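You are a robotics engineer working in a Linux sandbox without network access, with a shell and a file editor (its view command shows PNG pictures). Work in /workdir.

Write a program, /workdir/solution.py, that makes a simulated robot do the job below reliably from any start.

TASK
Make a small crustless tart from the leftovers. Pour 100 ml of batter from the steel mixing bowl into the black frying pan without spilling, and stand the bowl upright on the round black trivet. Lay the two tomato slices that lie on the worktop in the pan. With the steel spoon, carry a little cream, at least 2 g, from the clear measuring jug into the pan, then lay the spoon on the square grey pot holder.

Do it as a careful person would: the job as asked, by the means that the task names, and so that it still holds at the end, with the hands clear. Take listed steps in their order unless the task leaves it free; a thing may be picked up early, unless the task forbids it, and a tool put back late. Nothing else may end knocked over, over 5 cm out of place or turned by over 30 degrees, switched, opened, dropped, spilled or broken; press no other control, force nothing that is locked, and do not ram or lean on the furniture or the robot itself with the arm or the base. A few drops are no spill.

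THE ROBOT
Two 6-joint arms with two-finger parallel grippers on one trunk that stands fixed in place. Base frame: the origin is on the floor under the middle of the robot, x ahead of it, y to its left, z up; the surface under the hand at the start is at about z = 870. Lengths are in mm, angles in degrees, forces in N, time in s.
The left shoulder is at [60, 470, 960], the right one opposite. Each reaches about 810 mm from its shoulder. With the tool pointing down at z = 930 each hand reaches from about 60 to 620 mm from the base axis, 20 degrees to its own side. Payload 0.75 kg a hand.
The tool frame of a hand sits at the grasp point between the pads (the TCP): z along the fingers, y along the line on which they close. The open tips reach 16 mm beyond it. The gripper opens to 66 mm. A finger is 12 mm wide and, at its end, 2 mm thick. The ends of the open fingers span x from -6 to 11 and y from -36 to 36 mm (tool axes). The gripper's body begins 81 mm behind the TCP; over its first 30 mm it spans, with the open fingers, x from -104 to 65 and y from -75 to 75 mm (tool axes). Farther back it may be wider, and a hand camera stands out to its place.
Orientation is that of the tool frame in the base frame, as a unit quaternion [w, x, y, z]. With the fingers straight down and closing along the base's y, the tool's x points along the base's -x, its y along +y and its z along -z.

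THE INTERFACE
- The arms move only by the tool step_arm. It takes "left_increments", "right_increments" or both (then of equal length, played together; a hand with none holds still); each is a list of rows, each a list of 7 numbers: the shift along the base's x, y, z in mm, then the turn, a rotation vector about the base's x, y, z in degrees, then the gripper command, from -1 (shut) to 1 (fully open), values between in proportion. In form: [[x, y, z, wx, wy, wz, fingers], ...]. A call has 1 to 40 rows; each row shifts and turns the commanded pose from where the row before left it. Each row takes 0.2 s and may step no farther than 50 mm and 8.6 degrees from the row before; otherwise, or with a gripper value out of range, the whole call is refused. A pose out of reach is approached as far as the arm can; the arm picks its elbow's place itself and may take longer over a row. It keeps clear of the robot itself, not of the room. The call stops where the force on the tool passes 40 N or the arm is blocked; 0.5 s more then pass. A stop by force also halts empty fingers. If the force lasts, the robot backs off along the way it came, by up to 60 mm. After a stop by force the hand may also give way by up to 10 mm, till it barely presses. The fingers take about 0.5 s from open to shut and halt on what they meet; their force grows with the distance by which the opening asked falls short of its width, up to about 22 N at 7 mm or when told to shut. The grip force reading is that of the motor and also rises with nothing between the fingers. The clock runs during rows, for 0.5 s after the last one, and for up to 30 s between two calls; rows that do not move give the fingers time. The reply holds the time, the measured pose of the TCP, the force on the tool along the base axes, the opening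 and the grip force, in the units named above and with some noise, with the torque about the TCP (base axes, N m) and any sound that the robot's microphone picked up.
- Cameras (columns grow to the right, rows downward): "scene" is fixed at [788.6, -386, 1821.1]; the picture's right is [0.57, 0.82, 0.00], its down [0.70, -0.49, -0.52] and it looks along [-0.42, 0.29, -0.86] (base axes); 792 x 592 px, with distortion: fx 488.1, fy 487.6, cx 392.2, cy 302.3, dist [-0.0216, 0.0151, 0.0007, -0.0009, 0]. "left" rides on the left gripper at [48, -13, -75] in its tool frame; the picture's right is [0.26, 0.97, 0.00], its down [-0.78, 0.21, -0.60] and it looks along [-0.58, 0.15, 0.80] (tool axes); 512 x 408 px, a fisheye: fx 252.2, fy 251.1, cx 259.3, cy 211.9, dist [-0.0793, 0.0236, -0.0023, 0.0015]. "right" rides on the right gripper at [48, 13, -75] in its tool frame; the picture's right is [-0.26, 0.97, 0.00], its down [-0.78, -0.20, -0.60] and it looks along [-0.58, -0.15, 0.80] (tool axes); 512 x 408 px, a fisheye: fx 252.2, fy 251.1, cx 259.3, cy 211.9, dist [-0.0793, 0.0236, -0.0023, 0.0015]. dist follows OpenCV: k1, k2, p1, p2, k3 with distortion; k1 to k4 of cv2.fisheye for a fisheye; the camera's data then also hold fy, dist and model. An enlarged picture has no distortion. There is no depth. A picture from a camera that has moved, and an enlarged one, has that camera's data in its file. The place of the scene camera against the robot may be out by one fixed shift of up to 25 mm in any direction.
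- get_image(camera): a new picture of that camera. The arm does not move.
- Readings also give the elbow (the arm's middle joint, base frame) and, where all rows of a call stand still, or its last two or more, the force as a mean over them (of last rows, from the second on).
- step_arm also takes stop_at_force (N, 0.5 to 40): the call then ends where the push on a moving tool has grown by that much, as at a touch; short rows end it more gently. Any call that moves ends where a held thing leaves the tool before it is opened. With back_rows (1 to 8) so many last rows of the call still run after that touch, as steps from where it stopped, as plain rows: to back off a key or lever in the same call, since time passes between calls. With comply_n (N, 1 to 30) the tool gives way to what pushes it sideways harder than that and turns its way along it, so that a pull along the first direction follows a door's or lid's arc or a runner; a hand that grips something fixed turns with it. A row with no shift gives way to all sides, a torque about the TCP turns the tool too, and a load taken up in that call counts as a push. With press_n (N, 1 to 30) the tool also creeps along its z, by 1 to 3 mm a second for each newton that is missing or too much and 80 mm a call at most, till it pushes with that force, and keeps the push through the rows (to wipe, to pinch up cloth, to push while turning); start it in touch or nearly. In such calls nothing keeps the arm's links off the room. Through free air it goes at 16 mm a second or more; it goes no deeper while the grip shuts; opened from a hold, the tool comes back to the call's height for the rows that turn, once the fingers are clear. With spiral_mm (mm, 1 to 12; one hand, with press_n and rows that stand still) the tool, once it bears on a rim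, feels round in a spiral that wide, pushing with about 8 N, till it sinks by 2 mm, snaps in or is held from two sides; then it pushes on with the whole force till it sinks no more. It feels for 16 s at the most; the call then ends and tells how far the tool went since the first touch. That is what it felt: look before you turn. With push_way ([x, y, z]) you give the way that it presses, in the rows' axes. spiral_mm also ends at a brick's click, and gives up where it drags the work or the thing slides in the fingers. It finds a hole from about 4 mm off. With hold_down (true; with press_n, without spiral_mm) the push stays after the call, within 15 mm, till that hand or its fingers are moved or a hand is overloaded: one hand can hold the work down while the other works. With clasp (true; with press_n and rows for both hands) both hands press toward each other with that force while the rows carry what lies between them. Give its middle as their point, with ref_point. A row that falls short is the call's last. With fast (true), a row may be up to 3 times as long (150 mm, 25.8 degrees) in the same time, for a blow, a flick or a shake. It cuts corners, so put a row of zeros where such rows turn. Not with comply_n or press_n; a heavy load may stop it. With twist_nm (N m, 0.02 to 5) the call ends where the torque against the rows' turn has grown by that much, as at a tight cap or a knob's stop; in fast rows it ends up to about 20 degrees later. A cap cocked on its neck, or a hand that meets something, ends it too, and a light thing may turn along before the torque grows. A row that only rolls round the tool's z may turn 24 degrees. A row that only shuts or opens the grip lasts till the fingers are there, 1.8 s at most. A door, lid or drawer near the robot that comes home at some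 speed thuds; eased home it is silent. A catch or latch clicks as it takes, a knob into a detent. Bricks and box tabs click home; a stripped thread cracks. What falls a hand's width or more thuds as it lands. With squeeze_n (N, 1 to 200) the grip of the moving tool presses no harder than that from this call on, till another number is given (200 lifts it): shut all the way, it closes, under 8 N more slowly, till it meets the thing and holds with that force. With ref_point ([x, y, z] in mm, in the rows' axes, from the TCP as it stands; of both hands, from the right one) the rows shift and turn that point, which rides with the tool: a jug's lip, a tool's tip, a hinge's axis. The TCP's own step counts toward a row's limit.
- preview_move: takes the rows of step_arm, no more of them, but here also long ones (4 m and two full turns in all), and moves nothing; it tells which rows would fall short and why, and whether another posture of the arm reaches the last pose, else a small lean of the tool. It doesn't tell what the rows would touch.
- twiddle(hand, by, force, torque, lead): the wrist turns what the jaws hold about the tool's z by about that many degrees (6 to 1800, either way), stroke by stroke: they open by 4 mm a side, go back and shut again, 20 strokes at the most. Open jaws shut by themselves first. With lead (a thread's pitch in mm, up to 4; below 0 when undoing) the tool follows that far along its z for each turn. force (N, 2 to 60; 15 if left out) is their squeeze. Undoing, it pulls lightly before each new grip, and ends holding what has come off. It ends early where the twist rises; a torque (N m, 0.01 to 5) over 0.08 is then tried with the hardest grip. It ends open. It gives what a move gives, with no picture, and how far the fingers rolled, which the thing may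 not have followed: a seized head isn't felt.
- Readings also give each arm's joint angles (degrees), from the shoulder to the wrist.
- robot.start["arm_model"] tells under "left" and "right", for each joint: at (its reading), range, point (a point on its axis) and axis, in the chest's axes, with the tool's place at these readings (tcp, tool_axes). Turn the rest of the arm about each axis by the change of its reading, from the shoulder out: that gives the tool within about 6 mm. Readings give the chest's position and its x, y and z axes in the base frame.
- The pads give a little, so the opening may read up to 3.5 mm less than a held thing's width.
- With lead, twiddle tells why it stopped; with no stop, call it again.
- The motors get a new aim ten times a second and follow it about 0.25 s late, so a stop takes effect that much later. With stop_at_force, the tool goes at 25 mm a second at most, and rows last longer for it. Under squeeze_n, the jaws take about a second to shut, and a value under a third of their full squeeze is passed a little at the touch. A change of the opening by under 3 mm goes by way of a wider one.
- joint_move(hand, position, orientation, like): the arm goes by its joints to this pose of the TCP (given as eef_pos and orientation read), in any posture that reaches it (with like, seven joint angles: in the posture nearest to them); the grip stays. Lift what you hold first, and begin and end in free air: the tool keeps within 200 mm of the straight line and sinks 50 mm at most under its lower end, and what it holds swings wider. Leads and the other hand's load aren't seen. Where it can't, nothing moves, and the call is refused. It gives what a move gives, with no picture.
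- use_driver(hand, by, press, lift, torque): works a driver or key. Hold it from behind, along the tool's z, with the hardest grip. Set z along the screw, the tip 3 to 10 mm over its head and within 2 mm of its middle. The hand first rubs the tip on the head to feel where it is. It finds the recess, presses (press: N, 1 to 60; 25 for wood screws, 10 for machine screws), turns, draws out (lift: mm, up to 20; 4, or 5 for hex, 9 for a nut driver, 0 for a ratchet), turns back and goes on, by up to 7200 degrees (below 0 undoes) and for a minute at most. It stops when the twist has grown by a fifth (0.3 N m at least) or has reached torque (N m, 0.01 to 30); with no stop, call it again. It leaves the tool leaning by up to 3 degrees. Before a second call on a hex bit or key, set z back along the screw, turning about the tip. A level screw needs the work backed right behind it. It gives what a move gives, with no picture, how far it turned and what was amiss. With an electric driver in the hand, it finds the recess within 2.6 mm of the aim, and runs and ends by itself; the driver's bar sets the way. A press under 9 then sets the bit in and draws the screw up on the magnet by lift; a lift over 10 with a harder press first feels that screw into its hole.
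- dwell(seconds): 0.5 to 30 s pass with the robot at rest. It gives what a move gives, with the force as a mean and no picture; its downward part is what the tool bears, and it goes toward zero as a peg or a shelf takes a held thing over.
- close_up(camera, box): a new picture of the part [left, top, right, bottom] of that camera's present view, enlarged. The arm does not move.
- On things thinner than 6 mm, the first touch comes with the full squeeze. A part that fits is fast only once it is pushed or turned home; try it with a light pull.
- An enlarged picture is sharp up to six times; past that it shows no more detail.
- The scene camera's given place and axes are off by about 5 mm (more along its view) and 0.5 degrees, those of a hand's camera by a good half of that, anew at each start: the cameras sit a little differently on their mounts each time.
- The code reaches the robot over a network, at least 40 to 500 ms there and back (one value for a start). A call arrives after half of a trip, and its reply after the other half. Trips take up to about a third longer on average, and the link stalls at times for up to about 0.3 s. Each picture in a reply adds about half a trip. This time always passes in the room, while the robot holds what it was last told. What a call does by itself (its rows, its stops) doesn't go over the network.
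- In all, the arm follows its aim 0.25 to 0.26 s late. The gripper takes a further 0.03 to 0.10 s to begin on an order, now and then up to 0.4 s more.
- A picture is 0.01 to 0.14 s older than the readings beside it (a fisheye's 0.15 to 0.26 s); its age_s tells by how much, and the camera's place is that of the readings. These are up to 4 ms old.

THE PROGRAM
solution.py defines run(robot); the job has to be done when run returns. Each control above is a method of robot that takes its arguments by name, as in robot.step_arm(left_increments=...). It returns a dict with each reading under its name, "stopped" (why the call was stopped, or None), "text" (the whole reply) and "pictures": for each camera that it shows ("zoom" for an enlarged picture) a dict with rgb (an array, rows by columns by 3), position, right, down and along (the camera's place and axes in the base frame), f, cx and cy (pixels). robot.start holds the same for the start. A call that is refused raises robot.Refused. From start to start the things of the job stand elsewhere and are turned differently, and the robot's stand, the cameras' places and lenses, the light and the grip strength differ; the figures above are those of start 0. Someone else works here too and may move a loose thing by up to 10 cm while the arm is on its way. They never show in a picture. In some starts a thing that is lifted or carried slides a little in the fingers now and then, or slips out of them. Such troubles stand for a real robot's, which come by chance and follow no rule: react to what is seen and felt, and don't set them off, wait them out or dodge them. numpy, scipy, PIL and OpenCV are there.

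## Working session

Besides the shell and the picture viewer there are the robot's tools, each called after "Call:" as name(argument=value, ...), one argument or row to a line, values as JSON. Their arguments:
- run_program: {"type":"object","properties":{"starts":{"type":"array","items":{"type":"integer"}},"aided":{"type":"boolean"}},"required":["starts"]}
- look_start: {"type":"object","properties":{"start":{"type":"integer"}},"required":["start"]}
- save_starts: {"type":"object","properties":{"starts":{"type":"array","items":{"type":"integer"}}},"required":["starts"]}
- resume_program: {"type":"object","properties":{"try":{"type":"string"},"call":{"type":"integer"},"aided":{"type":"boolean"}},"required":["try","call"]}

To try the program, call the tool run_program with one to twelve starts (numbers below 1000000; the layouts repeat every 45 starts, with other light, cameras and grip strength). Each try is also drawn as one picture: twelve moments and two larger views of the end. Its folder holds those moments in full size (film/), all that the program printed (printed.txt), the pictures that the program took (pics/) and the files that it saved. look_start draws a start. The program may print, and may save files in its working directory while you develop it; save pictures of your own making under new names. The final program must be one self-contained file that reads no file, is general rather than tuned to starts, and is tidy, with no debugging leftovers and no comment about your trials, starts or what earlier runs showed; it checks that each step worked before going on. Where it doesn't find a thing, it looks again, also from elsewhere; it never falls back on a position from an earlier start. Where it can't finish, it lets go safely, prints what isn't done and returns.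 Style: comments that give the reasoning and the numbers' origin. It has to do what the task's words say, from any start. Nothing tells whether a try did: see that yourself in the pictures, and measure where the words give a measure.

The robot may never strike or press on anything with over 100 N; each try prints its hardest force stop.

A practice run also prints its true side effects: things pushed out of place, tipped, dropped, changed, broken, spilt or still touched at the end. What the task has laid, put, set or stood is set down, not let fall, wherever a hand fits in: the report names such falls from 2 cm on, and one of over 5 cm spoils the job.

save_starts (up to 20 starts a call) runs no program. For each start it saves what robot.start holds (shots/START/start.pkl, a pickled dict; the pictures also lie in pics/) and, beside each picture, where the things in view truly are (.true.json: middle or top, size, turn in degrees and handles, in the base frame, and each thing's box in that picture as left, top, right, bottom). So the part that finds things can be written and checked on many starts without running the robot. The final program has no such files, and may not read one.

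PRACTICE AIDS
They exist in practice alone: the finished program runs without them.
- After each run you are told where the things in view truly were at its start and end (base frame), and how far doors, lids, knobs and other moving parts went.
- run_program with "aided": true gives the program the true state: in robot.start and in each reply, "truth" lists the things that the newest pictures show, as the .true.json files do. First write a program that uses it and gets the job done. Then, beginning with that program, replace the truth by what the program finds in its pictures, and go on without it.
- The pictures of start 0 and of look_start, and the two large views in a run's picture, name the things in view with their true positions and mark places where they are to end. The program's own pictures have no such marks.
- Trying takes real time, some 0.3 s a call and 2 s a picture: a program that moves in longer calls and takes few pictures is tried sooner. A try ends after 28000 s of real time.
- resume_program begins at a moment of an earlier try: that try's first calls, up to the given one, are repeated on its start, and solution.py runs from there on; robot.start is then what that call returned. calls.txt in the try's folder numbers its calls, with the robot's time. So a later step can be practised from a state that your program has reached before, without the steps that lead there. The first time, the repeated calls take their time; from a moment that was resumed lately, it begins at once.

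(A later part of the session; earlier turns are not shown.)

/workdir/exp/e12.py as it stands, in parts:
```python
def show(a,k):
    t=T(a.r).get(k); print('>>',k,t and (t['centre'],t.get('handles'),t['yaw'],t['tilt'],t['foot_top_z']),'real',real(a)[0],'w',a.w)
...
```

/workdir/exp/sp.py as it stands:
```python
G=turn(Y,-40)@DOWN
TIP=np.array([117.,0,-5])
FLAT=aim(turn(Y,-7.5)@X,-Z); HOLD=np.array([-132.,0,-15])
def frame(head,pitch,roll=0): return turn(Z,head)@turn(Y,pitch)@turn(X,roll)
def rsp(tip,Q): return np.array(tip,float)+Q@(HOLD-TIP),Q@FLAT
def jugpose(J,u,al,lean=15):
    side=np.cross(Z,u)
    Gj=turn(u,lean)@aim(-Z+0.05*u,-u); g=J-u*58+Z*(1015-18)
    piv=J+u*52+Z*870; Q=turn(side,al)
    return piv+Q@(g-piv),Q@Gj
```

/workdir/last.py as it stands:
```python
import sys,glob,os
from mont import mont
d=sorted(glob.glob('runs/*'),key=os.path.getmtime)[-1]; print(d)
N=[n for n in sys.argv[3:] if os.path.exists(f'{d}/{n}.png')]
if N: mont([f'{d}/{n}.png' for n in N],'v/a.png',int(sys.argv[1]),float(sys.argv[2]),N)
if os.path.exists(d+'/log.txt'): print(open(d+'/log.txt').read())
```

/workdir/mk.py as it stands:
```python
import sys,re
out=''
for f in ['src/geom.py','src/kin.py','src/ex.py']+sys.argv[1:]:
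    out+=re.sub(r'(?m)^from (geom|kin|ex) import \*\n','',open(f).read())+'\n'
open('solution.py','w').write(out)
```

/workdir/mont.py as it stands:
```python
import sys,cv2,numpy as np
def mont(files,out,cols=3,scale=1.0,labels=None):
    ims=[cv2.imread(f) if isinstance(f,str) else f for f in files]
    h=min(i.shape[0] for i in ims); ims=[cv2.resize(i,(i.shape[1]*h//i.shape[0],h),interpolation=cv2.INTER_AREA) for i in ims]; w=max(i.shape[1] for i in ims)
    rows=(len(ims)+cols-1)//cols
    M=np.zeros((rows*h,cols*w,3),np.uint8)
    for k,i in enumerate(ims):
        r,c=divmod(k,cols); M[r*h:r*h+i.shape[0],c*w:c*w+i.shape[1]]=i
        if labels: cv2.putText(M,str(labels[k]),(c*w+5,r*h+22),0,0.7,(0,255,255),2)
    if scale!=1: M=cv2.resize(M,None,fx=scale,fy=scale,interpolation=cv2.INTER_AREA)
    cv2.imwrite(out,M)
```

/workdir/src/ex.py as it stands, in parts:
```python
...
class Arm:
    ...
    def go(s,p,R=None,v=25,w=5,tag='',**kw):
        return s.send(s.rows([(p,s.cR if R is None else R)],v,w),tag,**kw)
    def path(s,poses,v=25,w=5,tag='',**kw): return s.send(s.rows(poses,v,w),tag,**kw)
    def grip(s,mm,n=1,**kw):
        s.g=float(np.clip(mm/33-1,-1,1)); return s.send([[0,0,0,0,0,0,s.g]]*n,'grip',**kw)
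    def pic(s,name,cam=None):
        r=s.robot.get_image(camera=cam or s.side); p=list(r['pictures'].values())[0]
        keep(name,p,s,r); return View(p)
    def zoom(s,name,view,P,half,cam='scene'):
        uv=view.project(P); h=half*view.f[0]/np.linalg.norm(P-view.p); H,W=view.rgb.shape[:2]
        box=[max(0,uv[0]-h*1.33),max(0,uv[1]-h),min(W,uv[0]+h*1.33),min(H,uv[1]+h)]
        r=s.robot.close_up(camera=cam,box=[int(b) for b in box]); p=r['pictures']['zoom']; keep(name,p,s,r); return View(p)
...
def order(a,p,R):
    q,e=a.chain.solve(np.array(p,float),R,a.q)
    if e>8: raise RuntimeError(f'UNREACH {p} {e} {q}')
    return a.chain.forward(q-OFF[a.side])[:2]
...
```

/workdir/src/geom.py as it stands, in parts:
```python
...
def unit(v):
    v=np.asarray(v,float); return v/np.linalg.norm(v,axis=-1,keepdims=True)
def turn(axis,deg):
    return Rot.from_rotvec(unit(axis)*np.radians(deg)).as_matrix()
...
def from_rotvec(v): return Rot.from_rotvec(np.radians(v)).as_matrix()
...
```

View /workdir/v/a.png

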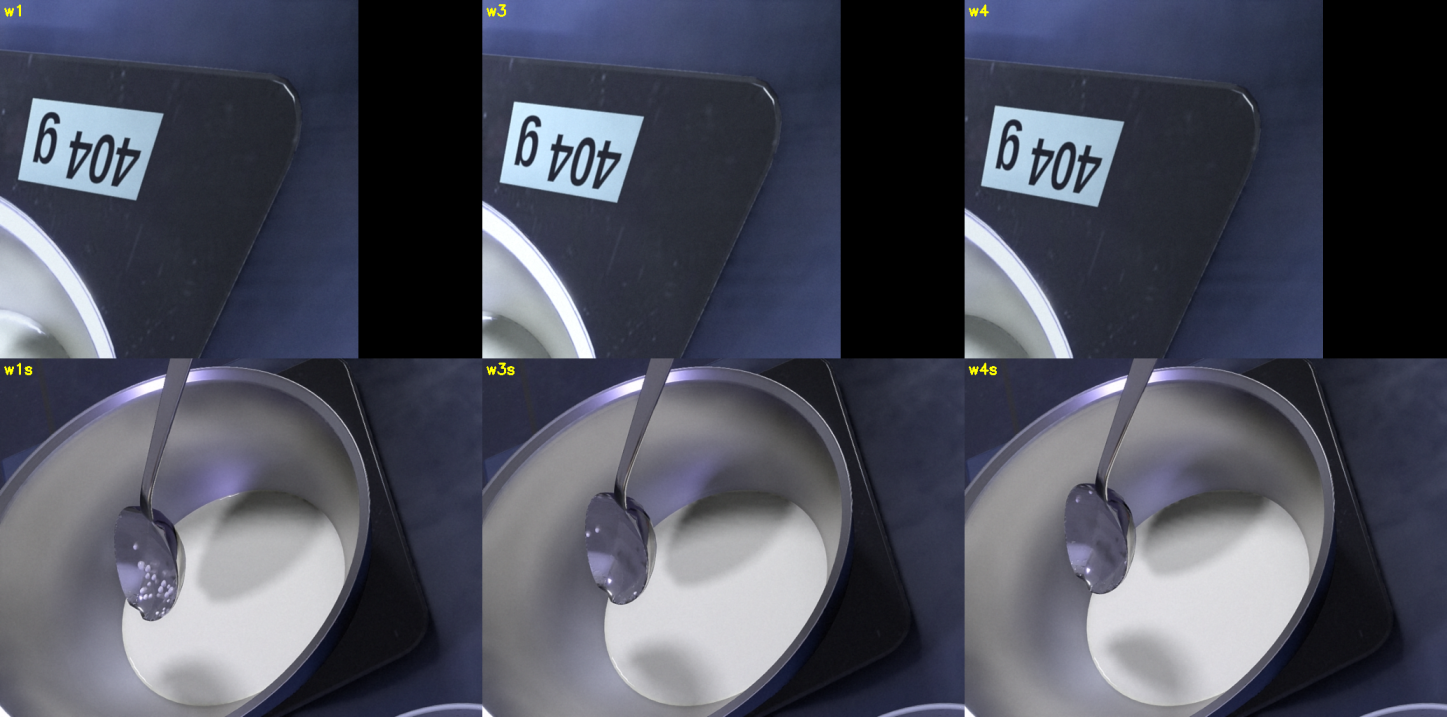

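```bash
cd /workdir
sed -n '/^def run/,$p' runs/022_start30/solution.py; sed -n '/^def run/,$p' runs/023_start30/solution.py; grep '>>' runs/022_start30/log.txt; python3 -c "
from mont import mont
d='runs/022_start30'
N=['b0','b1','b2','b3','c0','c1','c2','c3']
mont([f'{d}/{n}.png' for n in N],'v/a.png',4,0.8,N)
d='runs/023_start30'
N=[f'b{i}{j}' for i in range(7) for j in range(4)]
mont([f'{d}/{n}.png' for n in N],'v/b.png',8,0.45,N)
"
```

```text
def run(robot):
    L,R=Arm(robot,'left'),Arm(robot,'right')
    R.cp=R.p-[-1.3,0,-5.4]; R.cR=from_rotvec([2.8,-.4,0])@R.R; L.cp=L.p-[-.4,1.1,2.8]; L.cR=from_rotvec([1.3,-2.4,-.5])@L.R
    sc=L.pic('sc','scene'); J=np.array([440,231,0.]); u=unit([-1,-1,0])
    W=lambda *w:[order(R,*rsp(J+u*d+Z*z,frame(45,p))) for d,z,p in w]
    R.path(W((190,1020,8),(90,995,14)),v=10); show(R,'spoon'); L.pic('a0')
    for k in range(4):
        R.path(W((90,995,14),(20,962,17),(18,930,23)),v=10,w=2)
        R.path(W((22,958,14.6),(35,988,6.2),(70,1004,3),(118,1010,1),(166,1012,0),(210,1012,0),(240,1012,0)),v=50,w=8.6); R.zoom(f'c{k}',sc,J+u*230+Z*940,110)
        robot.dwell(seconds=5); R.zoom(f'b{k}',sc,J+u*230+Z*940,110)
        R.path(W((200,1020,8)),v=20,w=7)

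def run(robot):
    L,R=Arm(robot,'left'),Arm(robot,'right')
    R.cp=R.p-[-1.3,0,-5.4]; R.cR=from_rotvec([2.8,-.4,0])@R.R; L.cp=L.p-[-.4,1.1,2.8]; L.cR=from_rotvec([1.3,-2.4,-.5])@L.R
    sc=L.pic('sc','scene'); J=np.array([440,231,0.]); u=unit([-1,-1,0])
    W=lambda *w:[order(R,*rsp(J+u*d+Z*z,frame(45,p))) for d,z,p in w]
    R.path(W((190,1020,8),(90,995,14)),v=10); show(R,'spoon'); L.pic('a0')
    W=lambda *w:[order(R,*rsp(J+u*d+Z*z,frame(45,p,r))) for d,z,p,r in w]
    for k,(p,r) in enumerate(((7,0),(7,20),(7,-20),(7,35),(7,-35),(17,0),(24,0))):
        R.path(W((20,962,17,r),(18,930,23,r)),v=10,w=6)
        R.path(W((26,956,(23+p)/2,r),(42,982,p,r)),v=50,w=8.6); show(R,'spoon')
        for i in range(3): R.zoom(f'b{k}{i}',sc,J+u*78+Z*985,38)
        robot.dwell(seconds=2); R.zoom(f'b{k}3',sc,J+u*78+Z*985,38)

>> spoon ([281.0, 76.0, 1025.0], [[255.0, 50.0, 1033.0]], 45.0, 12, [987.0, 1064.0]) real [ 200.5 -9.2 1042.9] w 1.8
```

View /workdir/v/a.png

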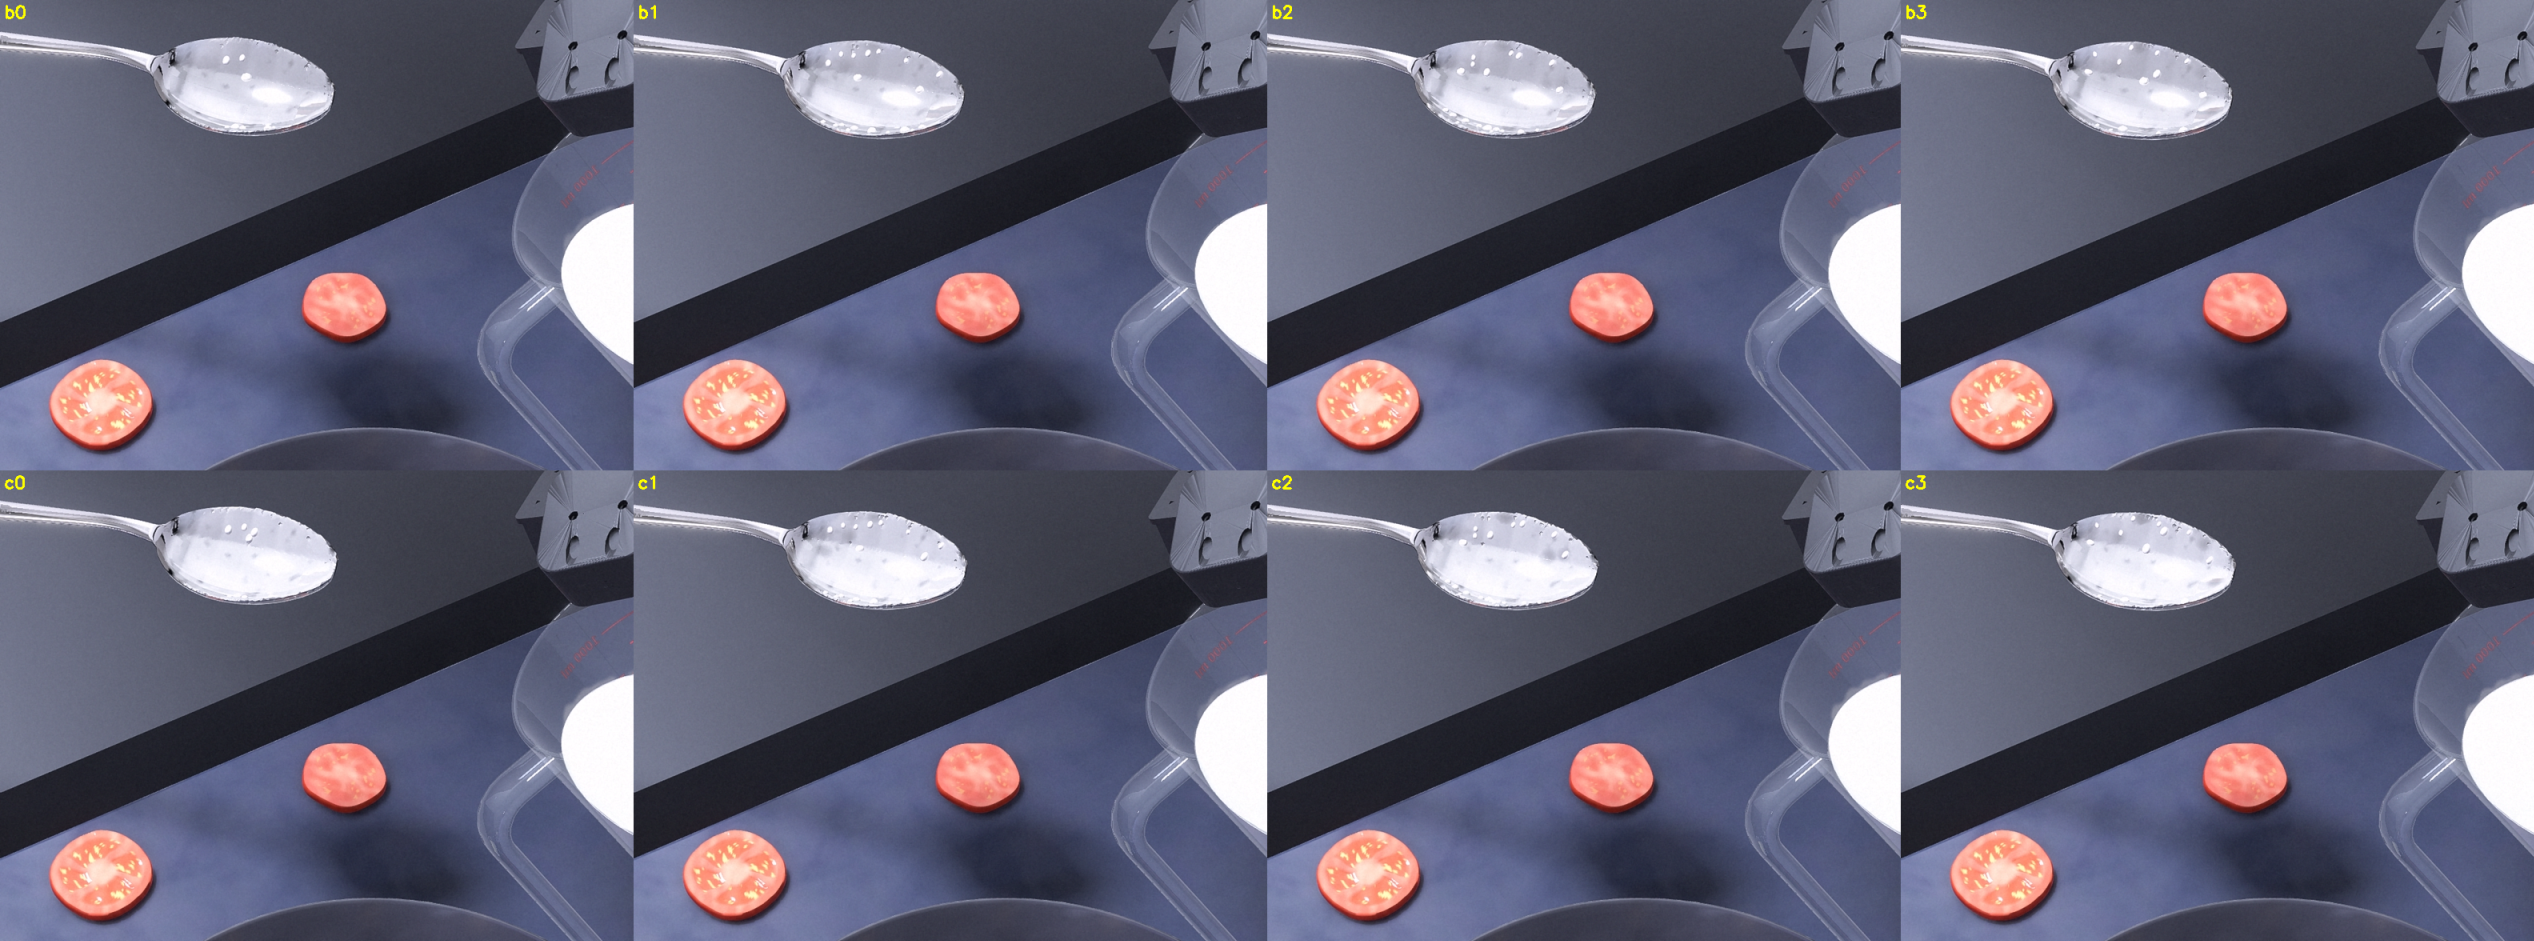

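View /workdir/v/b.png

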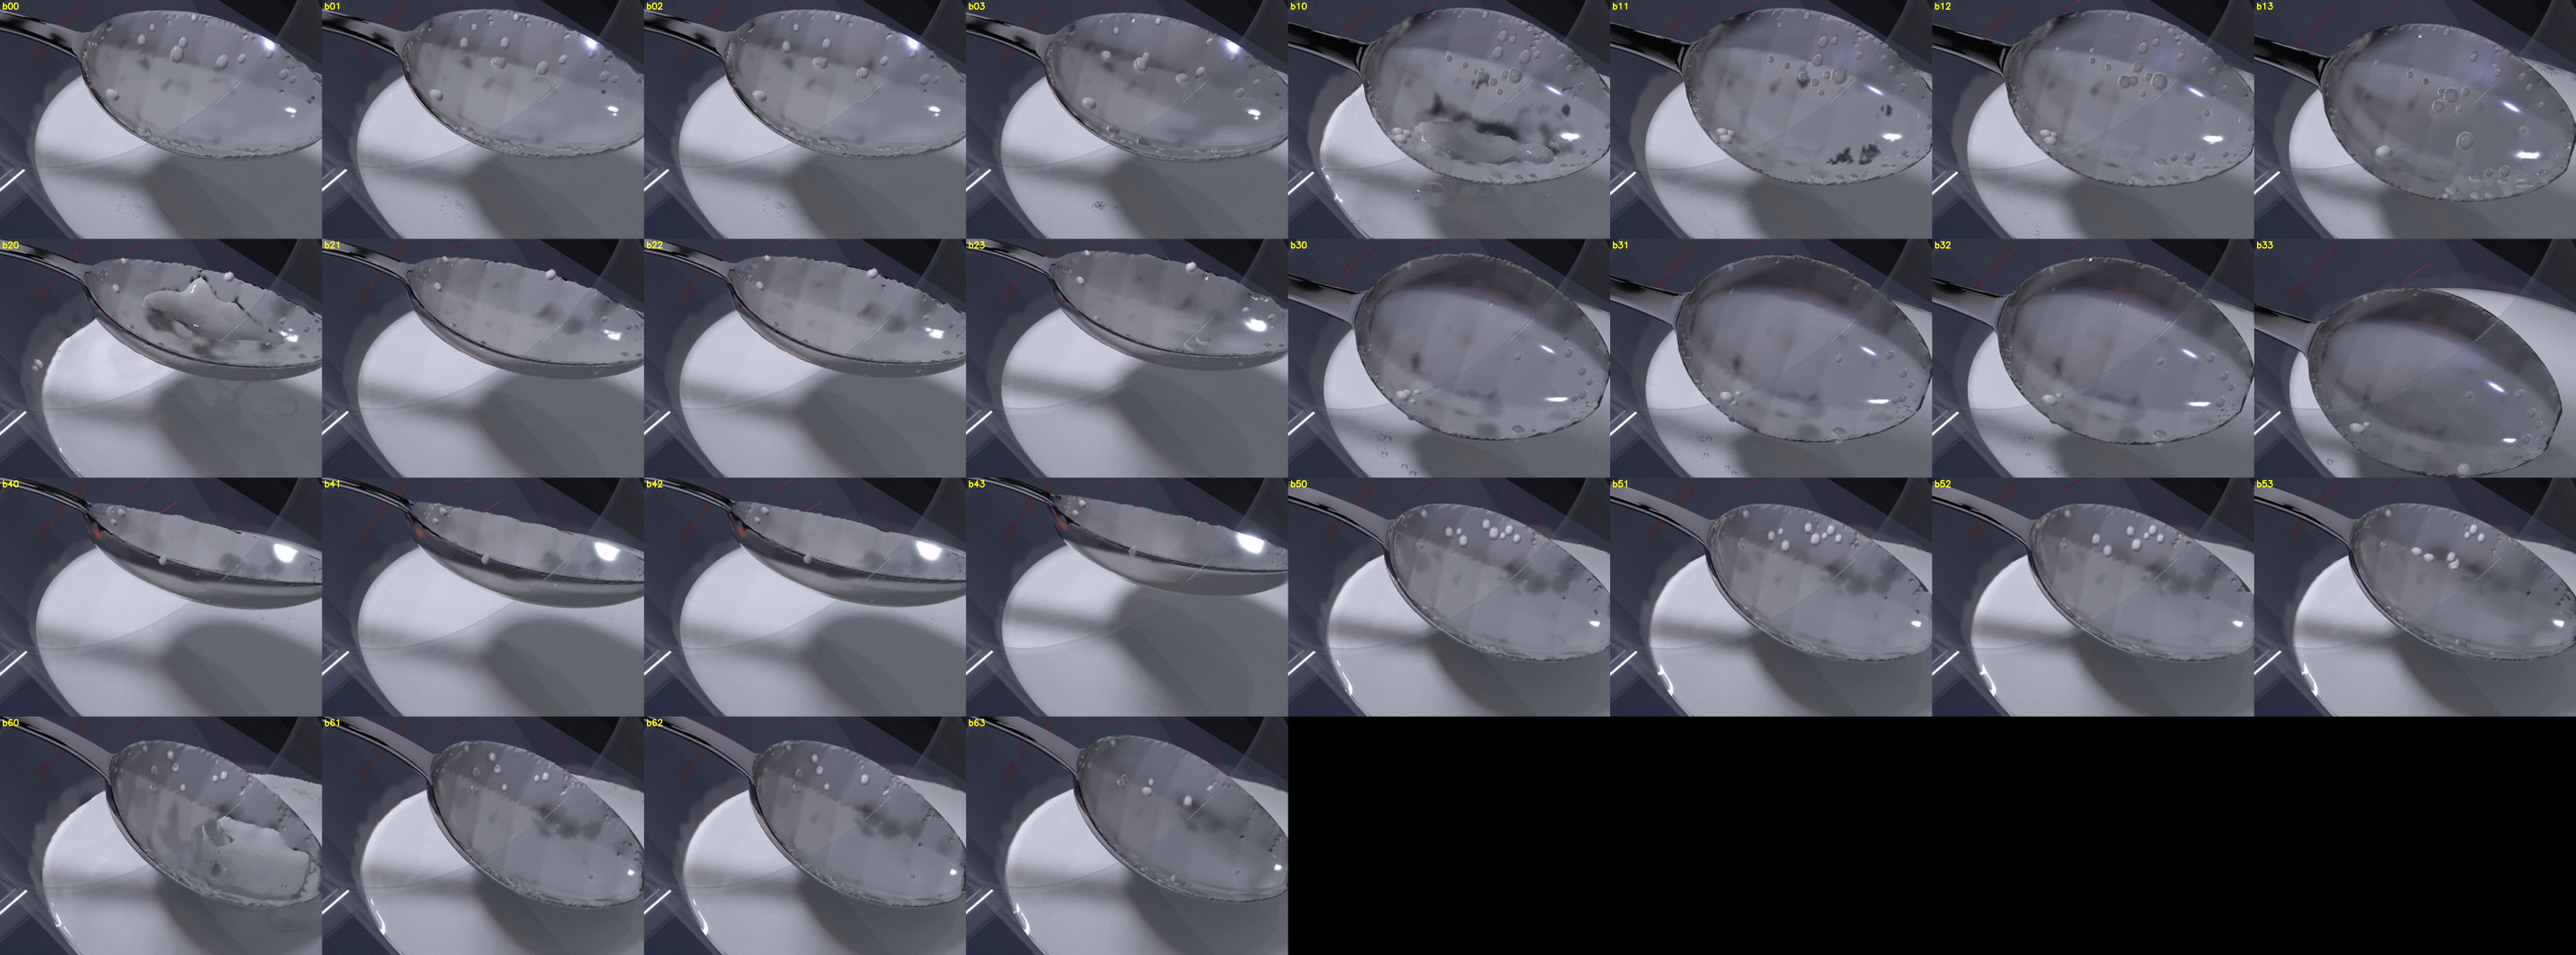

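```bash
cd /workdir && head -24 runs/029_start30/log.txt | cut -c1-150; sed -n 40,66p runs/029_start30/calls.txt; head -3 runs/029_start30/calls.txt
```

```text
l t=85.2 p [ 367.9 59.9 1058.5] err [-1.6 3.7 -1.1] [-0.3 -0.8 -0.2] F [-6.2 18.2 -6.6] w 5.1 32.7 q [ 69. 20. 75. -45. 76. 87.]
l t=86.1 p [ 367.7 58.3 1044.9] err [-1.7 2.2 5.4] [-0.8 -1. 0.2] F [ 1.1 -2.3 5.8] w 5.1 33.1 q [ 69. 20. 76. -45. 74. 89.]
l fix t=87.0 p [ 367.8 56.6 1034.4] err [-3.2 2.7 0.3] [-0.1 -1.3 -0.3] F [-7.2 18.8 -5.7] w 5.1 33.2 q [ 69. 21. 76. -45. 74. 88.]
pitch 12.363616828670862
l t=87.9 p [ 368.7 55.2 1034.9] err [-0.5 -0.8 -4.7] [ 0.1 -0.5 0.1] F [ 4.5 -10.3 3.1] w 5.1 32.3 q [ 70. 22. 78. -49. 74. 92.]
l fix t=88.8 p [ 368.6 55.7 1034. ] err [ -1.1 -1.1 -10.2] [ 0.8 -0.6 -0.4] F [-0.5 -2.4 -2.7] w 5.1 32.9 q [ 70. 22. 78. -49. 74. 91.]
spoon ([351.0, 56.0, 1031.0], 9.0, 10, [997.0, 1065.0]) real [ 369.4 59.7 1034.5]
r t=90.8 p [ 171.1 31.1 1057.2] err [-3.5 -6.9 0.4] [-0.6 1.8 0.1] F [ 1.4 -14. 1.2] w 29.8 0.1 q [100. 30. 89. -94. 89. 27.]
r fix t=91.7 p [ 174.7 40.4 1056.2] err [-3.4 -4.5 -0.2] [-1. 2.3 0.2] F [ 3.7 -15.5 1.7] w 29.8 0.1 q [100. 32. 86. -95. 89. 27.]
r fix t=92.6 p [ 174.6 41.2 1058. ] err [-3.4 -1.2 0.9] [-0.8 2.4 0.5] F [-0.1 4. 3.1] w 29.8 0.0 q [100. 32. 86. -96. 89. 28.]
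r t=94.7 p [ 224.5 45. 1056.8] err [-2.7 -6.1 0.2] [-1. 2. 0.1] F [ -1.1 -15.3 1.9] w 29.8 0.0 q [ 94. 32. 86. -99. 85. 28.]
r t=95.6 p [ 224.7 47.6 1055.7] err [-2. -6.5 -0.2] [-0.9 1.9 0.1] F [ -1. -16.9 0.8] w 29.8 0.0 q [ 94. 33. 86. -99. 85. 28.]
r grip t=96.7 p [ 225.4 48.2 1051.2] err [-1.3 -5.9 -4.7] [-1. 2.8 0.1] F [ 1.1 -9.6 0.1] w 2.2 32.9 q [ 94. 33. 86. -98. 84. 29.]
l grip t=97.8 p [ 369.3 56.1 1035.8] err [-0.4 -0.7 -8.4] [ 0.7 -0.8 -0.4] F [ 1.3 -1.6 -2.7] w 40.2 0.1 q [ 70. 21. 78. -49. 74. 91.]
l t=99.1 p [ 350.7 51.4 1087. ] err [ 2.8 -2.4 -17.6] [ 1.9 -0.6 -0.4] F [ 1.1 0.5 -8. ] w 40.2 0.0 q [ 72. 21. 69. -48. 83. 84.]
spoon ([352.0, 57.0, 1031.0], 9.0, 7, [1003.0, 1059.0]) real [ 240.6 37.1 1038.7]
r t=104.8 p [ 325. -407.5 1116. ] err [ 0.4 2.1 -1.3] [0.8 1.5 1. ] F [ 7.8 8.3 -3.4] w 1.9 33.1 q [ 54. -3. 128. -82. 115. 36.]
r t=109.5 p [ 367.7 -538.7 1164.8] err [-3. -3.5 0.6] [ 1.7 0.9 -0.1] F [-10.4 -2.8 -10.8] w 1.8 32.8 q [ 11. -17. 96. -39. 91. -19.]
spoon ([392.0, -603.0, 1058.0], -68.0, 58, [938.0, 1178.0]) real [ 366.1 -532.4 1156.9]
r t=121.7 p [ 223.6 -131.2 1110.9] err [ 1.7 -2.2 -7. ] [-2. 2. -0.5] F [-1.7 15. -3.9] w 1.8 32.7 q [ 96. -1. 127. -100. 88. 34.]
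l t=125.0 p [ 458.5 293.4 1085.2] err [-1.2 1.1 3.1] [-1.4 0.3 0.7] F [-15.8 4.5 -8.9] w 40.2 0.0 q [ 20. 6. 79. 10. 82. -25.]
l t=126.1 p [ 465.2 285.4 1048.1] err [-0.9 3. 9.5] [-1.7 0. 0.9] F [1.7 0.5 7.2] w 40.2 0.1 q [ 20. 8. 84. 10. 75. -25.]
l fix t=127.0 p [ 466.6 281. 1037.1] err [-0.4 1.5 8. ] [-1.7 0.3 0.5] F [ 1.8 -0.5 7.5] w 40.2 0.1 q [ 21. 9. 84. 9. 74. -26.]
l fix t=128.0 p [ 466.1 281.4 1034.2] err [-0.4 0.5 3.6] [-1.8 0.6 0.2] F [ 5.4 -2.6 5.9] w 40.2 0.0 q [ 21. 9. 85. 8. 74. -25.]
40 75.0 s step_arm
41 77.2 s step_arm
42 78.7 s step_arm
43 81.7 s step_arm
44 81.9 s get_image
45 85.2 s step_arm
46 86.1 s step_arm
47 87.0 s step_arm
48 87.9 s step_arm
49 88.8 s step_arm
50 90.8 s step_arm
51 91.7 s step_arm
52 92.6 s step_arm
53 94.7 s step_arm
54 95.6 s step_arm
55 96.7 s step_arm
56 97.8 s step_arm
57 99.1 s step_arm
58 104.8 s step_arm
59 109.5 s step_arm
60 116.2 s dwell
61 116.4 s get_image
62 116.7 s close_up
63 117.1 s close_up
64 121.7 s step_arm
65 125.0 s step_arm
66 126.1 s step_arm
1 3.2 s step_arm
2 4.5 s step_arm
3 5.5 s step_arm
```

```bash
cd /workdir && cat > exp/e15.py <<'E'
def run(robot):
    L,R=Arm(robot,'left'),Arm(robot,'right'); sc=L.pic('sc','scene')
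    B=np.array([415,-640,0.]); h=turn(Z,-65)@X
    W=lambda *w:[order(R,*rsp(B+h*d+Z*z,frame(-65,p))) for d,z,p in w]
    n=[0]
    def read(z):
        v=R.pic('v'); R.zoom(f'w{n[0]}',v,np.array([294,-630,888.]),40,'right'); R.zoom(f's{n[0]}',sc,B+Z*z,80); n[0]+=1; show(R,'spoon')
    R.path(W((30,990,30),(35,930,45)),v=12,w=4); read(930)
    R.path(W((35,895,44)),v=4); robot.dwell(seconds=3); read(910)
    R.path(W((35,889,44)),v=4); robot.dwell(seconds=3); read(910)
    R.path(W((45,905,35),(55,935,25)),v=4,w=2); read(930)
    R.path(W((55,1010,0)),v=8,w=3); R.zoom('lv',sc,B+Z*1000,80)
    R.path(W((35,930,45)),v=8,w=3); robot.dwell(seconds=3); read(930)
    R.path(W((55,905,35)),v=4); R.grip(10); R.grip(40); R.go(R.cp-R.R[:,2]*40); robot.dwell(seconds=3); read(930)
E
python3 mk.py exp/sp.py exp/e15.py
```

```text
(no output)
```

Call:
resume_program(
  try="029_start30",
  call=58,
  aided=true,
)

```text
start 30: the program ran to its end; ended at 150 s after 34 calls; force stops 0; side effects: none; picture: runs/030_start30/film.png
truly, at the start (base frame, mm): steel mixing bowl middle [338.0, -319.0, 922.0], turned 76.0 degrees; frying pan middle [578.0, -30.0, 913.0], turned 0.0 degrees; trivet middle [600.0, -290.0, 879.0], turned -90.0 degrees; tomato slice middle [269.0, -51.0, 873.0], turned -28.0 degrees; tomato slice middle [273.0, 80.0, 873.0], turned 45.0 degrees; steel spoon middle [344.0, 146.0, 881.0], turned -1.0 degrees; measuring jug middle [440.0, 216.0, 942.0], turned -90.0 degrees; pot holder middle [370.0, 448.0, 876.0], turned -41.0 degrees
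truly, at the end (base frame, mm): steel mixing bowl middle [415.0, -643.0, 940.0], turned 23.0 degrees; frying pan middle [578.0, -30.0, 913.0], turned 0.0 degrees; trivet middle [600.0, -290.0, 879.0], turned -90.0 degrees; tomato slice middle [269.0, -51.0, 873.0], turned -28.0 degrees; tomato slice middle [273.0, 80.0, 873.0], turned 45.0 degrees; steel spoon middle [390.0, -583.0, 968.0], turned -73.0 degrees; measuring jug middle [430.0, 218.0, 942.0], turned -88.0 degrees; pot holder middle [370.0, 448.0, 876.0], turned -41.0 degrees; kitchen scale middle [380.0, -630.0, 879.0], turned -90.0 degrees; kitchen scale tare button middle [294.0, -685.0, 889.0], slid to -0.0 (shut 0.0, open 2.0); top worktop drawer middle [468.0, -497.0, 746.0], slid to 0.0 (shut 0.0, open 475.0); whisk middle [655.0, -435.0, 897.0], turned 2.0 degrees; clear plastic bowl middle [635.0, -575.0, 906.0], turned -90.0 degrees
truly, parts that move: kitchen scale tare button slides from 0 (shut) to 2 (open) mm: -0 at the start, -0 to -0 on the way, -0 at the end; top worktop drawer slides from 0 (shut) to 475 (open) mm: 0 at the start, 0 to 0 on the way, 0 at the end
```

```bash
cd /workdir && python3 last.py 6 0.45 w0 w1 w2 w3 w4 w5 s0 s1 s2 s3 s4 s5 lv | grep -E '>>' | cut -c1-200 | head -70
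```

```text
(no output)
```

View /workdir/v/a.png

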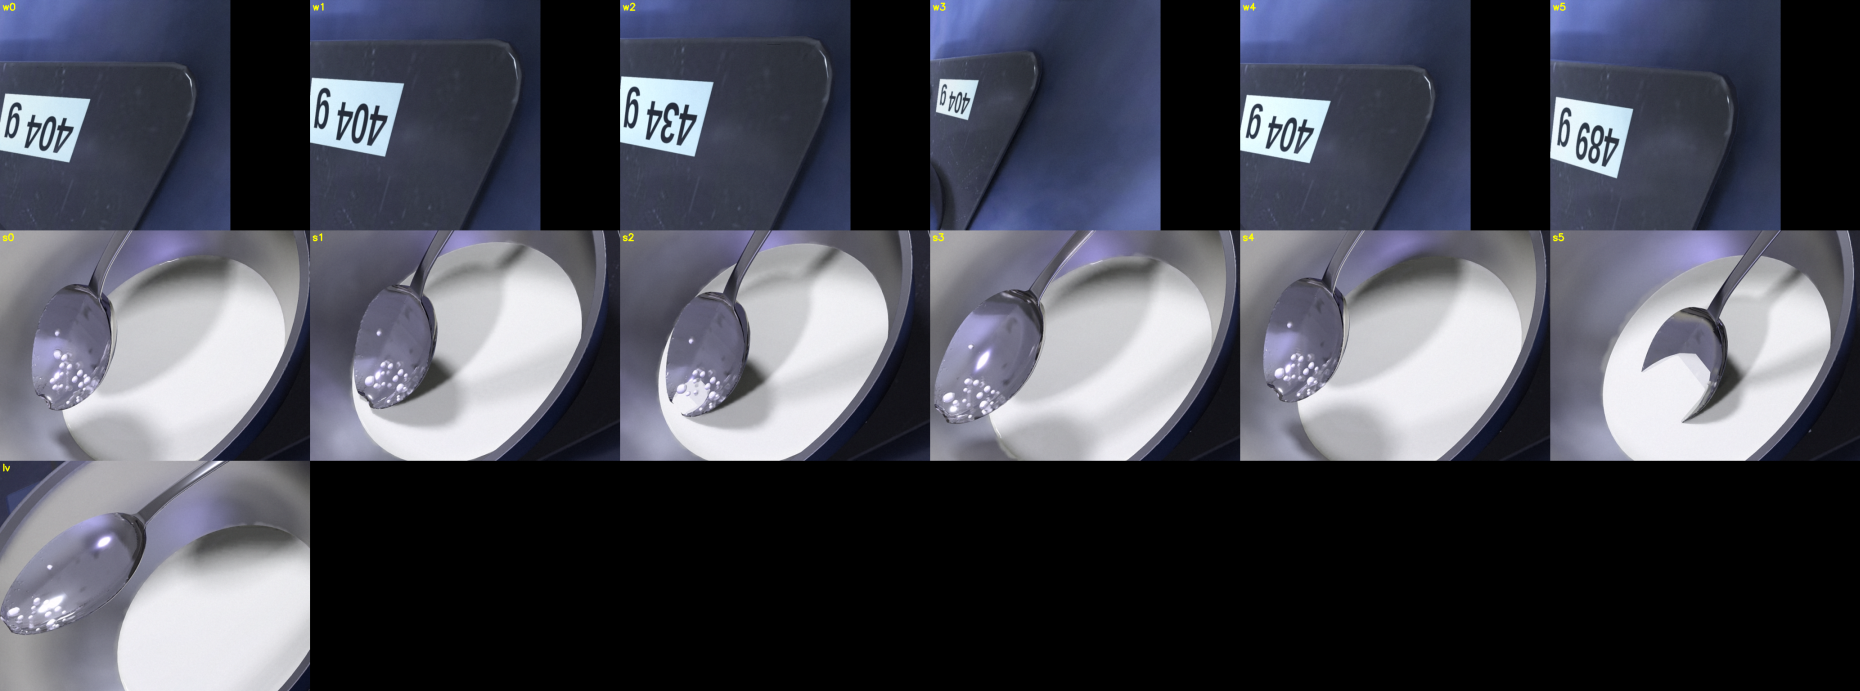

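```bash
cd /workdir && sed -n 25,48p runs/029_start30/log.txt | cut -c1-60; sed -n 70,90p runs/029_start30/calls.txt | tr '\n' ';'
cat > exp/e15.py <<'E'
def run(robot):
    L,R=Arm(robot,'left'),Arm(robot,'right'); sc=L.pic('sc','scene')
    B=np.array([415,-640,0.]); h=turn(Z,-65)@X
    W=lambda *w:[order(R,*rsp(B+h*d+Z*z,frame(-65,p))) for d,z,p in w]
    n=[0]
    def read(z):
        v=R.pic('v'); R.zoom(f'w{n[0]}',v,np.array([294,-630,888.]),40,'right'); R.zoom(f's{n[0]}',sc,B+Z*z,80); n[0]+=1; show(R,'spoon')
    R.zoom('lv',sc,B+Z*1090-h*30,60)
    R.path(W((30,990,30),(35,930,45)),v=12,w=4); read(930)
    R.path(W((55,905,35)),v=4); R.grip(10); R.grip(40); R.go(R.cp-R.R[:,2]*40); robot.dwell(seconds=3); read(930)
E
python3 mk.py exp/sp.py exp/e15.py
```

```text
l t=129.9 p [472.8 273.7 997.1] err [-0.3 2.6 9.9] [-1.8 0. 
l t=130.8 p [472.4 273.2 994.9] err [-0.4 3.2 9.6] [-1.8 0. 
l grip t=131.9 p [472.1 272.1 992.7] err [-0.7 2.1 7.4] [-1.
l grip t=133.0 p [471.5 271. 992.6] err [-1.3 1. 7.3] [-1.7 
l t=138.7 p [ 394.6 194.4 1038.9] err [-1.2 -0.1 1.2] [-1.9 
jug ([391.0, 174.0, 958.0], -78.0, 38, [839.0, 1077.0]) real
r t=141.0 p [ 78.6 -92.3 1058.8] err [ 0.5 -4.2 4.9] [-1.1 1
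r t=144.8 p [ 173.9 2.5 1052.4] err [-3.2 -6.6 -2.9] [-1.6 1
r t=148.9 p [ 234.5 61.1 1022. ] err [-4.7 -6.1 -2.6] [-1.6 
spoon ([325.0, 128.0, 978.0], 41.0, 22, [918.0, 1037.0]) rea
r t=153.3 p [ 207.7 43.4 1017.5] err [-0.4 -3.5 1.8] [-1.5 2
r t=155.4 p [ 190.8 30. 1007.3] err [-0.4 -2.3 1.8] [-1.5 1.
r t=158.9 p [ 92.5 -79.3 1105.9] err [ -1.3 -3.3 -11. ] [-3.
r t=164.7 p [ 324.7 -407.2 1116.6] err [ 0.1 2.4 -0.7] [0.9 
r t=169.2 p [ 367. -537.9 1163.5] err [-3.7 -2.7 -0.7] [ 1.6
spoon ([385.0, -605.0, 1057.0], -76.0, 58, [936.0, 1178.0]) 
r t=181.4 p [ 221.3 -127.8 1111.5] err [-0.6 1.2 -6.4] [-1.8
r t=183.7 p [ 78. -92.3 1056.5] err [-0.1 -4.2 2.6] [-1.1 1.
r t=187.4 p [ 174.6 2.9 1051.2] err [-2.5 -6.2 -4.1] [-1.5 1
r t=191.5 p [ 233.6 61.7 1021.5] err [-5.6 -5.5 -3.1] [-1.6 
spoon ([329.0, 123.0, 977.0], 36.0, 22, [917.0, 1037.0]) rea
r t=196.9 p [ 205.3 44.6 1015.3] err [-2.8 -2.3 -0.4] [-1.5 
r t=199.2 p [ 188.6 30.4 1006.2] err [-2.6 -1.9 0.7] [-1.7 2
r t=202.7 p [ 89.9 -78.3 1105.3] err [ -3.9 -2.3 -11.6] [-2.
70 130.8 s step_arm;71 131.9 s step_arm;72 133.0 s step_arm;73 138.7 s step_arm;74 141.0 s step_arm;75 144.8 s step_arm;76 148.9 s step_arm;77 151.6 s dwell;78 153.3 s step_arm;79 155.4 s step_arm;80 158.9 s step_arm;81 164.7 s step_arm;82 169.2 s step_arm;83 175.9 s dwell;84 176.1 s get_image;85 176.4 s close_up;86 176.7 s close_up;87 181.4 s step_arm;88 183.7 s step_arm;89 187.4 s step_arm;90 191.5 s step_arm;
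```

Call:
resume_program(
  try="029_start30",
  call=81,
  aided=true,
)

```text
start 30: the program ran to its end; ended at 181 s after 14 calls; force stops 0; side effects: cream jug tipped; cream jug was pushed out of place; cream jug is still touched; picture: runs/031_start30/film.png
truly, at the start (base frame, mm): steel mixing bowl middle [338.0, -319.0, 922.0], turned 76.0 degrees; frying pan middle [578.0, -30.0, 913.0], turned 0.0 degrees; trivet middle [600.0, -290.0, 879.0], turned -90.0 degrees; tomato slice middle [269.0, -51.0, 873.0], turned -28.0 degrees; tomato slice middle [273.0, 80.0, 873.0], turned 45.0 degrees; steel spoon middle [344.0, 146.0, 881.0], turned -1.0 degrees; measuring jug middle [440.0, 216.0, 942.0], turned -90.0 degrees; pot holder middle [370.0, 448.0, 876.0], turned -41.0 degrees
truly, at the end (base frame, mm): steel mixing bowl middle [414.0, -644.0, 940.0], turned 24.0 degrees; frying pan middle [578.0, -30.0, 913.0], turned 0.0 degrees; trivet middle [600.0, -290.0, 879.0], turned -90.0 degrees; tomato slice middle [269.0, -51.0, 873.0], turned -28.0 degrees; tomato slice middle [273.0, 80.0, 873.0], turned 45.0 degrees; steel spoon middle [387.0, -584.0, 969.0], turned -74.0 degrees; measuring jug middle [389.0, 176.0, 951.0], turned -78.0 degrees; pot holder middle [370.0, 448.0, 876.0], turned -41.0 degrees; kitchen scale middle [380.0, -630.0, 879.0], turned -90.0 degrees; kitchen scale tare button middle [294.0, -685.0, 889.0], slid to -0.0 (shut 0.0, open 2.0); top worktop drawer middle [468.0, -497.0, 746.0], slid to 0.0 (shut 0.0, open 475.0); whisk middle [655.0, -435.0, 897.0], turned 2.0 degrees; clear plastic bowl middle [635.0, -575.0, 906.0], turned -90.0 degrees
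truly, parts that move: kitchen scale tare button slides from 0 (shut) to 2 (open) mm: -0 at the start, -0 to -0 on the way, -0 at the end; top worktop drawer slides from 0 (shut) to 475 (open) mm: 0 at the start, 0 to 0 on the way, 0 at the end
```

```bash
cd /workdir && python3 last.py 3 0.7 lv s0 s1 w0 w1 | grep -E '>>' | cut -c1-200 | head -70
```

```text
(no output)
```

View /workdir/v/a.png

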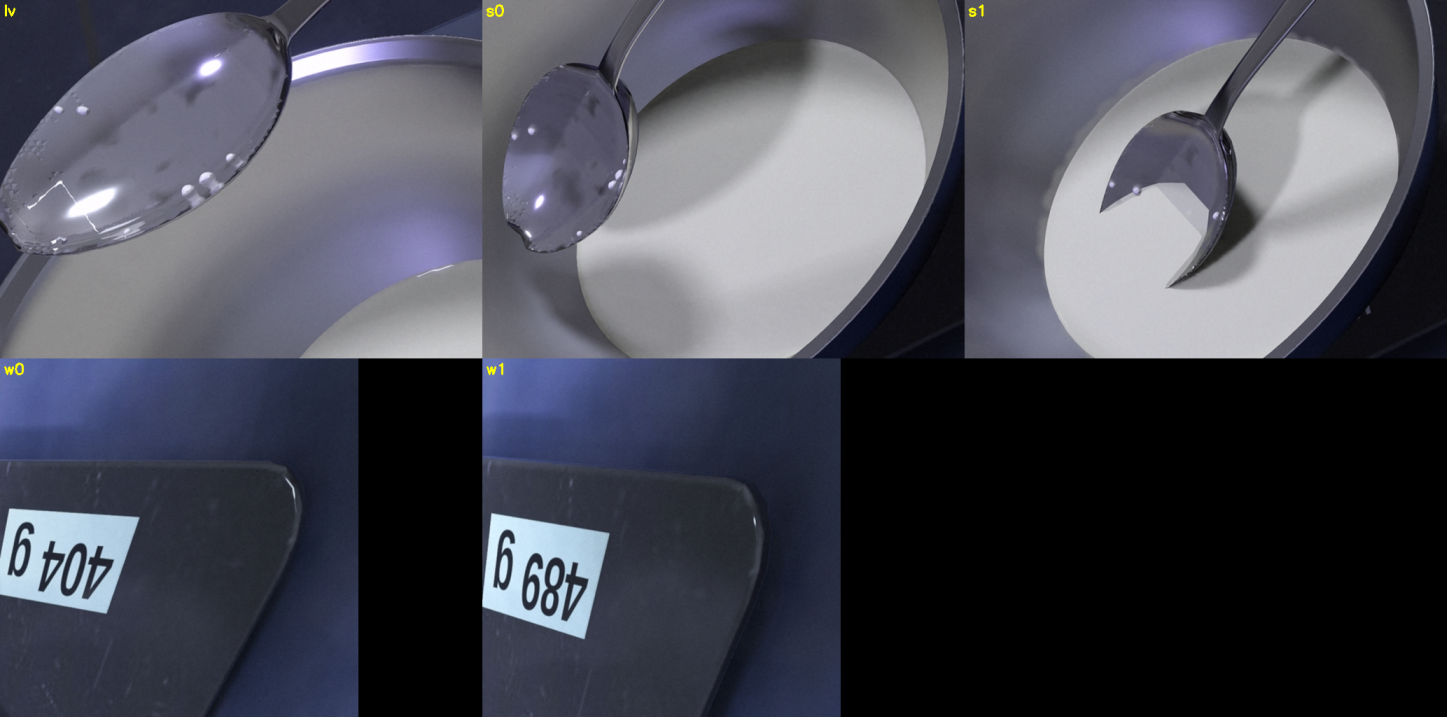

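```bash
cd /workdir
cat > exp/e16.py <<'E'
def run(robot):
    L,R=Arm(robot,'left'),Arm(robot,'right')
    R.cp=R.p-[-1.3,0,-5.4]; R.cR=from_rotvec([2.8,-.4,0])@R.R; L.cp=L.p-[-.4,1.1,2.8]; L.cR=from_rotvec([1.3,-2.4,-.5])@L.R
    sc=L.pic('sc','scene'); J=np.array([440,231,0.]); u=unit([-1,-1,0])
    W=lambda *w:[order(R,*rsp(J+u*d+Z*z,frame(45,p))) for d,z,p in w]
    def jp(a,up):
        p,Q=jugpose(J,u,a); return order(L,p+Z*up-u*up*.5,Q)
    R.path(W((230,1010,0),(230,985,0)),v=10)
    L.path([jp(40,30),jp(45,70)],v=6); show(L,'jug')
    R.path(W((115,985,0)),v=10); R.zoom('a0',sc,J+u*150+Z*985,90)
    for k,a in enumerate((52,55,58,61),1):
        L.path([jp(a,70+(a-45)*1.5)],v=6,w=1); robot.dwell(seconds=1); R.zoom(f'a{k}',sc,J+u*150+Z*985,90); show(L,'jug')
    L.path([jp(45,90)],v=20,w=4)
    for k in range(3): R.zoom(f'b{k}',sc,J+u*150+Z*985,60); robot.dwell(seconds=1+2*k)
    show(R,'spoon')
E
python3 mk.py exp/sp.py exp/e16.py
```

```text
(no output)
```

Call:
resume_program(
  try="017_start30",
  call=51,
  aided=true,
)

```text
start 30: the program ran to its end; ended at 108 s after 24 calls; force stops 0; side effects: cream jug tipped; spilled 43 ml or g; cream jug was pushed out of place; spoon is still touched; cream jug is still touched; something was spilt; picture: runs/032_start30/film.png
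truly, at the start (base frame, mm): steel mixing bowl middle [338.0, -319.0, 922.0], turned 76.0 degrees; frying pan middle [578.0, -30.0, 913.0], turned 0.0 degrees; trivet middle [600.0, -290.0, 879.0], turned -90.0 degrees; tomato slice middle [269.0, -51.0, 873.0], turned -28.0 degrees; tomato slice middle [273.0, 80.0, 873.0], turned 45.0 degrees; steel spoon middle [344.0, 146.0, 881.0], turned -1.0 degrees; measuring jug middle [440.0, 216.0, 942.0], turned -90.0 degrees; pot holder middle [370.0, 448.0, 876.0], turned -41.0 degrees
truly, at the end (base frame, mm): steel mixing bowl middle [338.0, -319.0, 922.0], turned 76.0 degrees; frying pan middle [578.0, -30.0, 913.0], turned 0.0 degrees; trivet middle [600.0, -290.0, 879.0], turned -90.0 degrees; tomato slice middle [269.0, -51.0, 873.0], turned -28.0 degrees; tomato slice middle [273.0, 80.0, 873.0], turned 45.0 degrees; steel spoon middle [261.0, 56.0, 983.0], turned 44.0 degrees; measuring jug middle [428.0, 197.0, 1035.0], turned -81.0 degrees; pot holder middle [370.0, 448.0, 876.0], turned -41.0 degrees
```

```bash
cd /workdir && python3 last.py 4 0.6 a0 a1 a2 a3 a4 b0 b1 b2 | grep -E '^(>>|jug|spoon)' | cut -c1-200 | head -70
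```

```text
jug ([419.0, 193.0, 1014.0], -81.0, 43, [891.0, 1138.0]) real [ 419.9 209.4 1099.1]
jug ([414.0, 189.0, 1031.0], -78.0, 50, [906.0, 1157.0]) real [ 407.4 199.8 1116.8]
jug ([413.0, 187.0, 1040.0], -76.0, 53, [914.0, 1165.0]) real [ 402.7 196.2 1124.6]
jug ([412.0, 185.0, 1042.0], -75.0, 56, [916.0, 1168.0]) real [ 398.2 190.9 1127. ]
jug ([411.0, 183.0, 1044.0], -73.0, 58, [919.0, 1170.0]) real [ 394.6 186.9 1129. ]
spoon ([261.0, 54.0, 984.0], 45.0, 2, [968.0, 1000.0]) real [179.6 -30.5 973.3]
```

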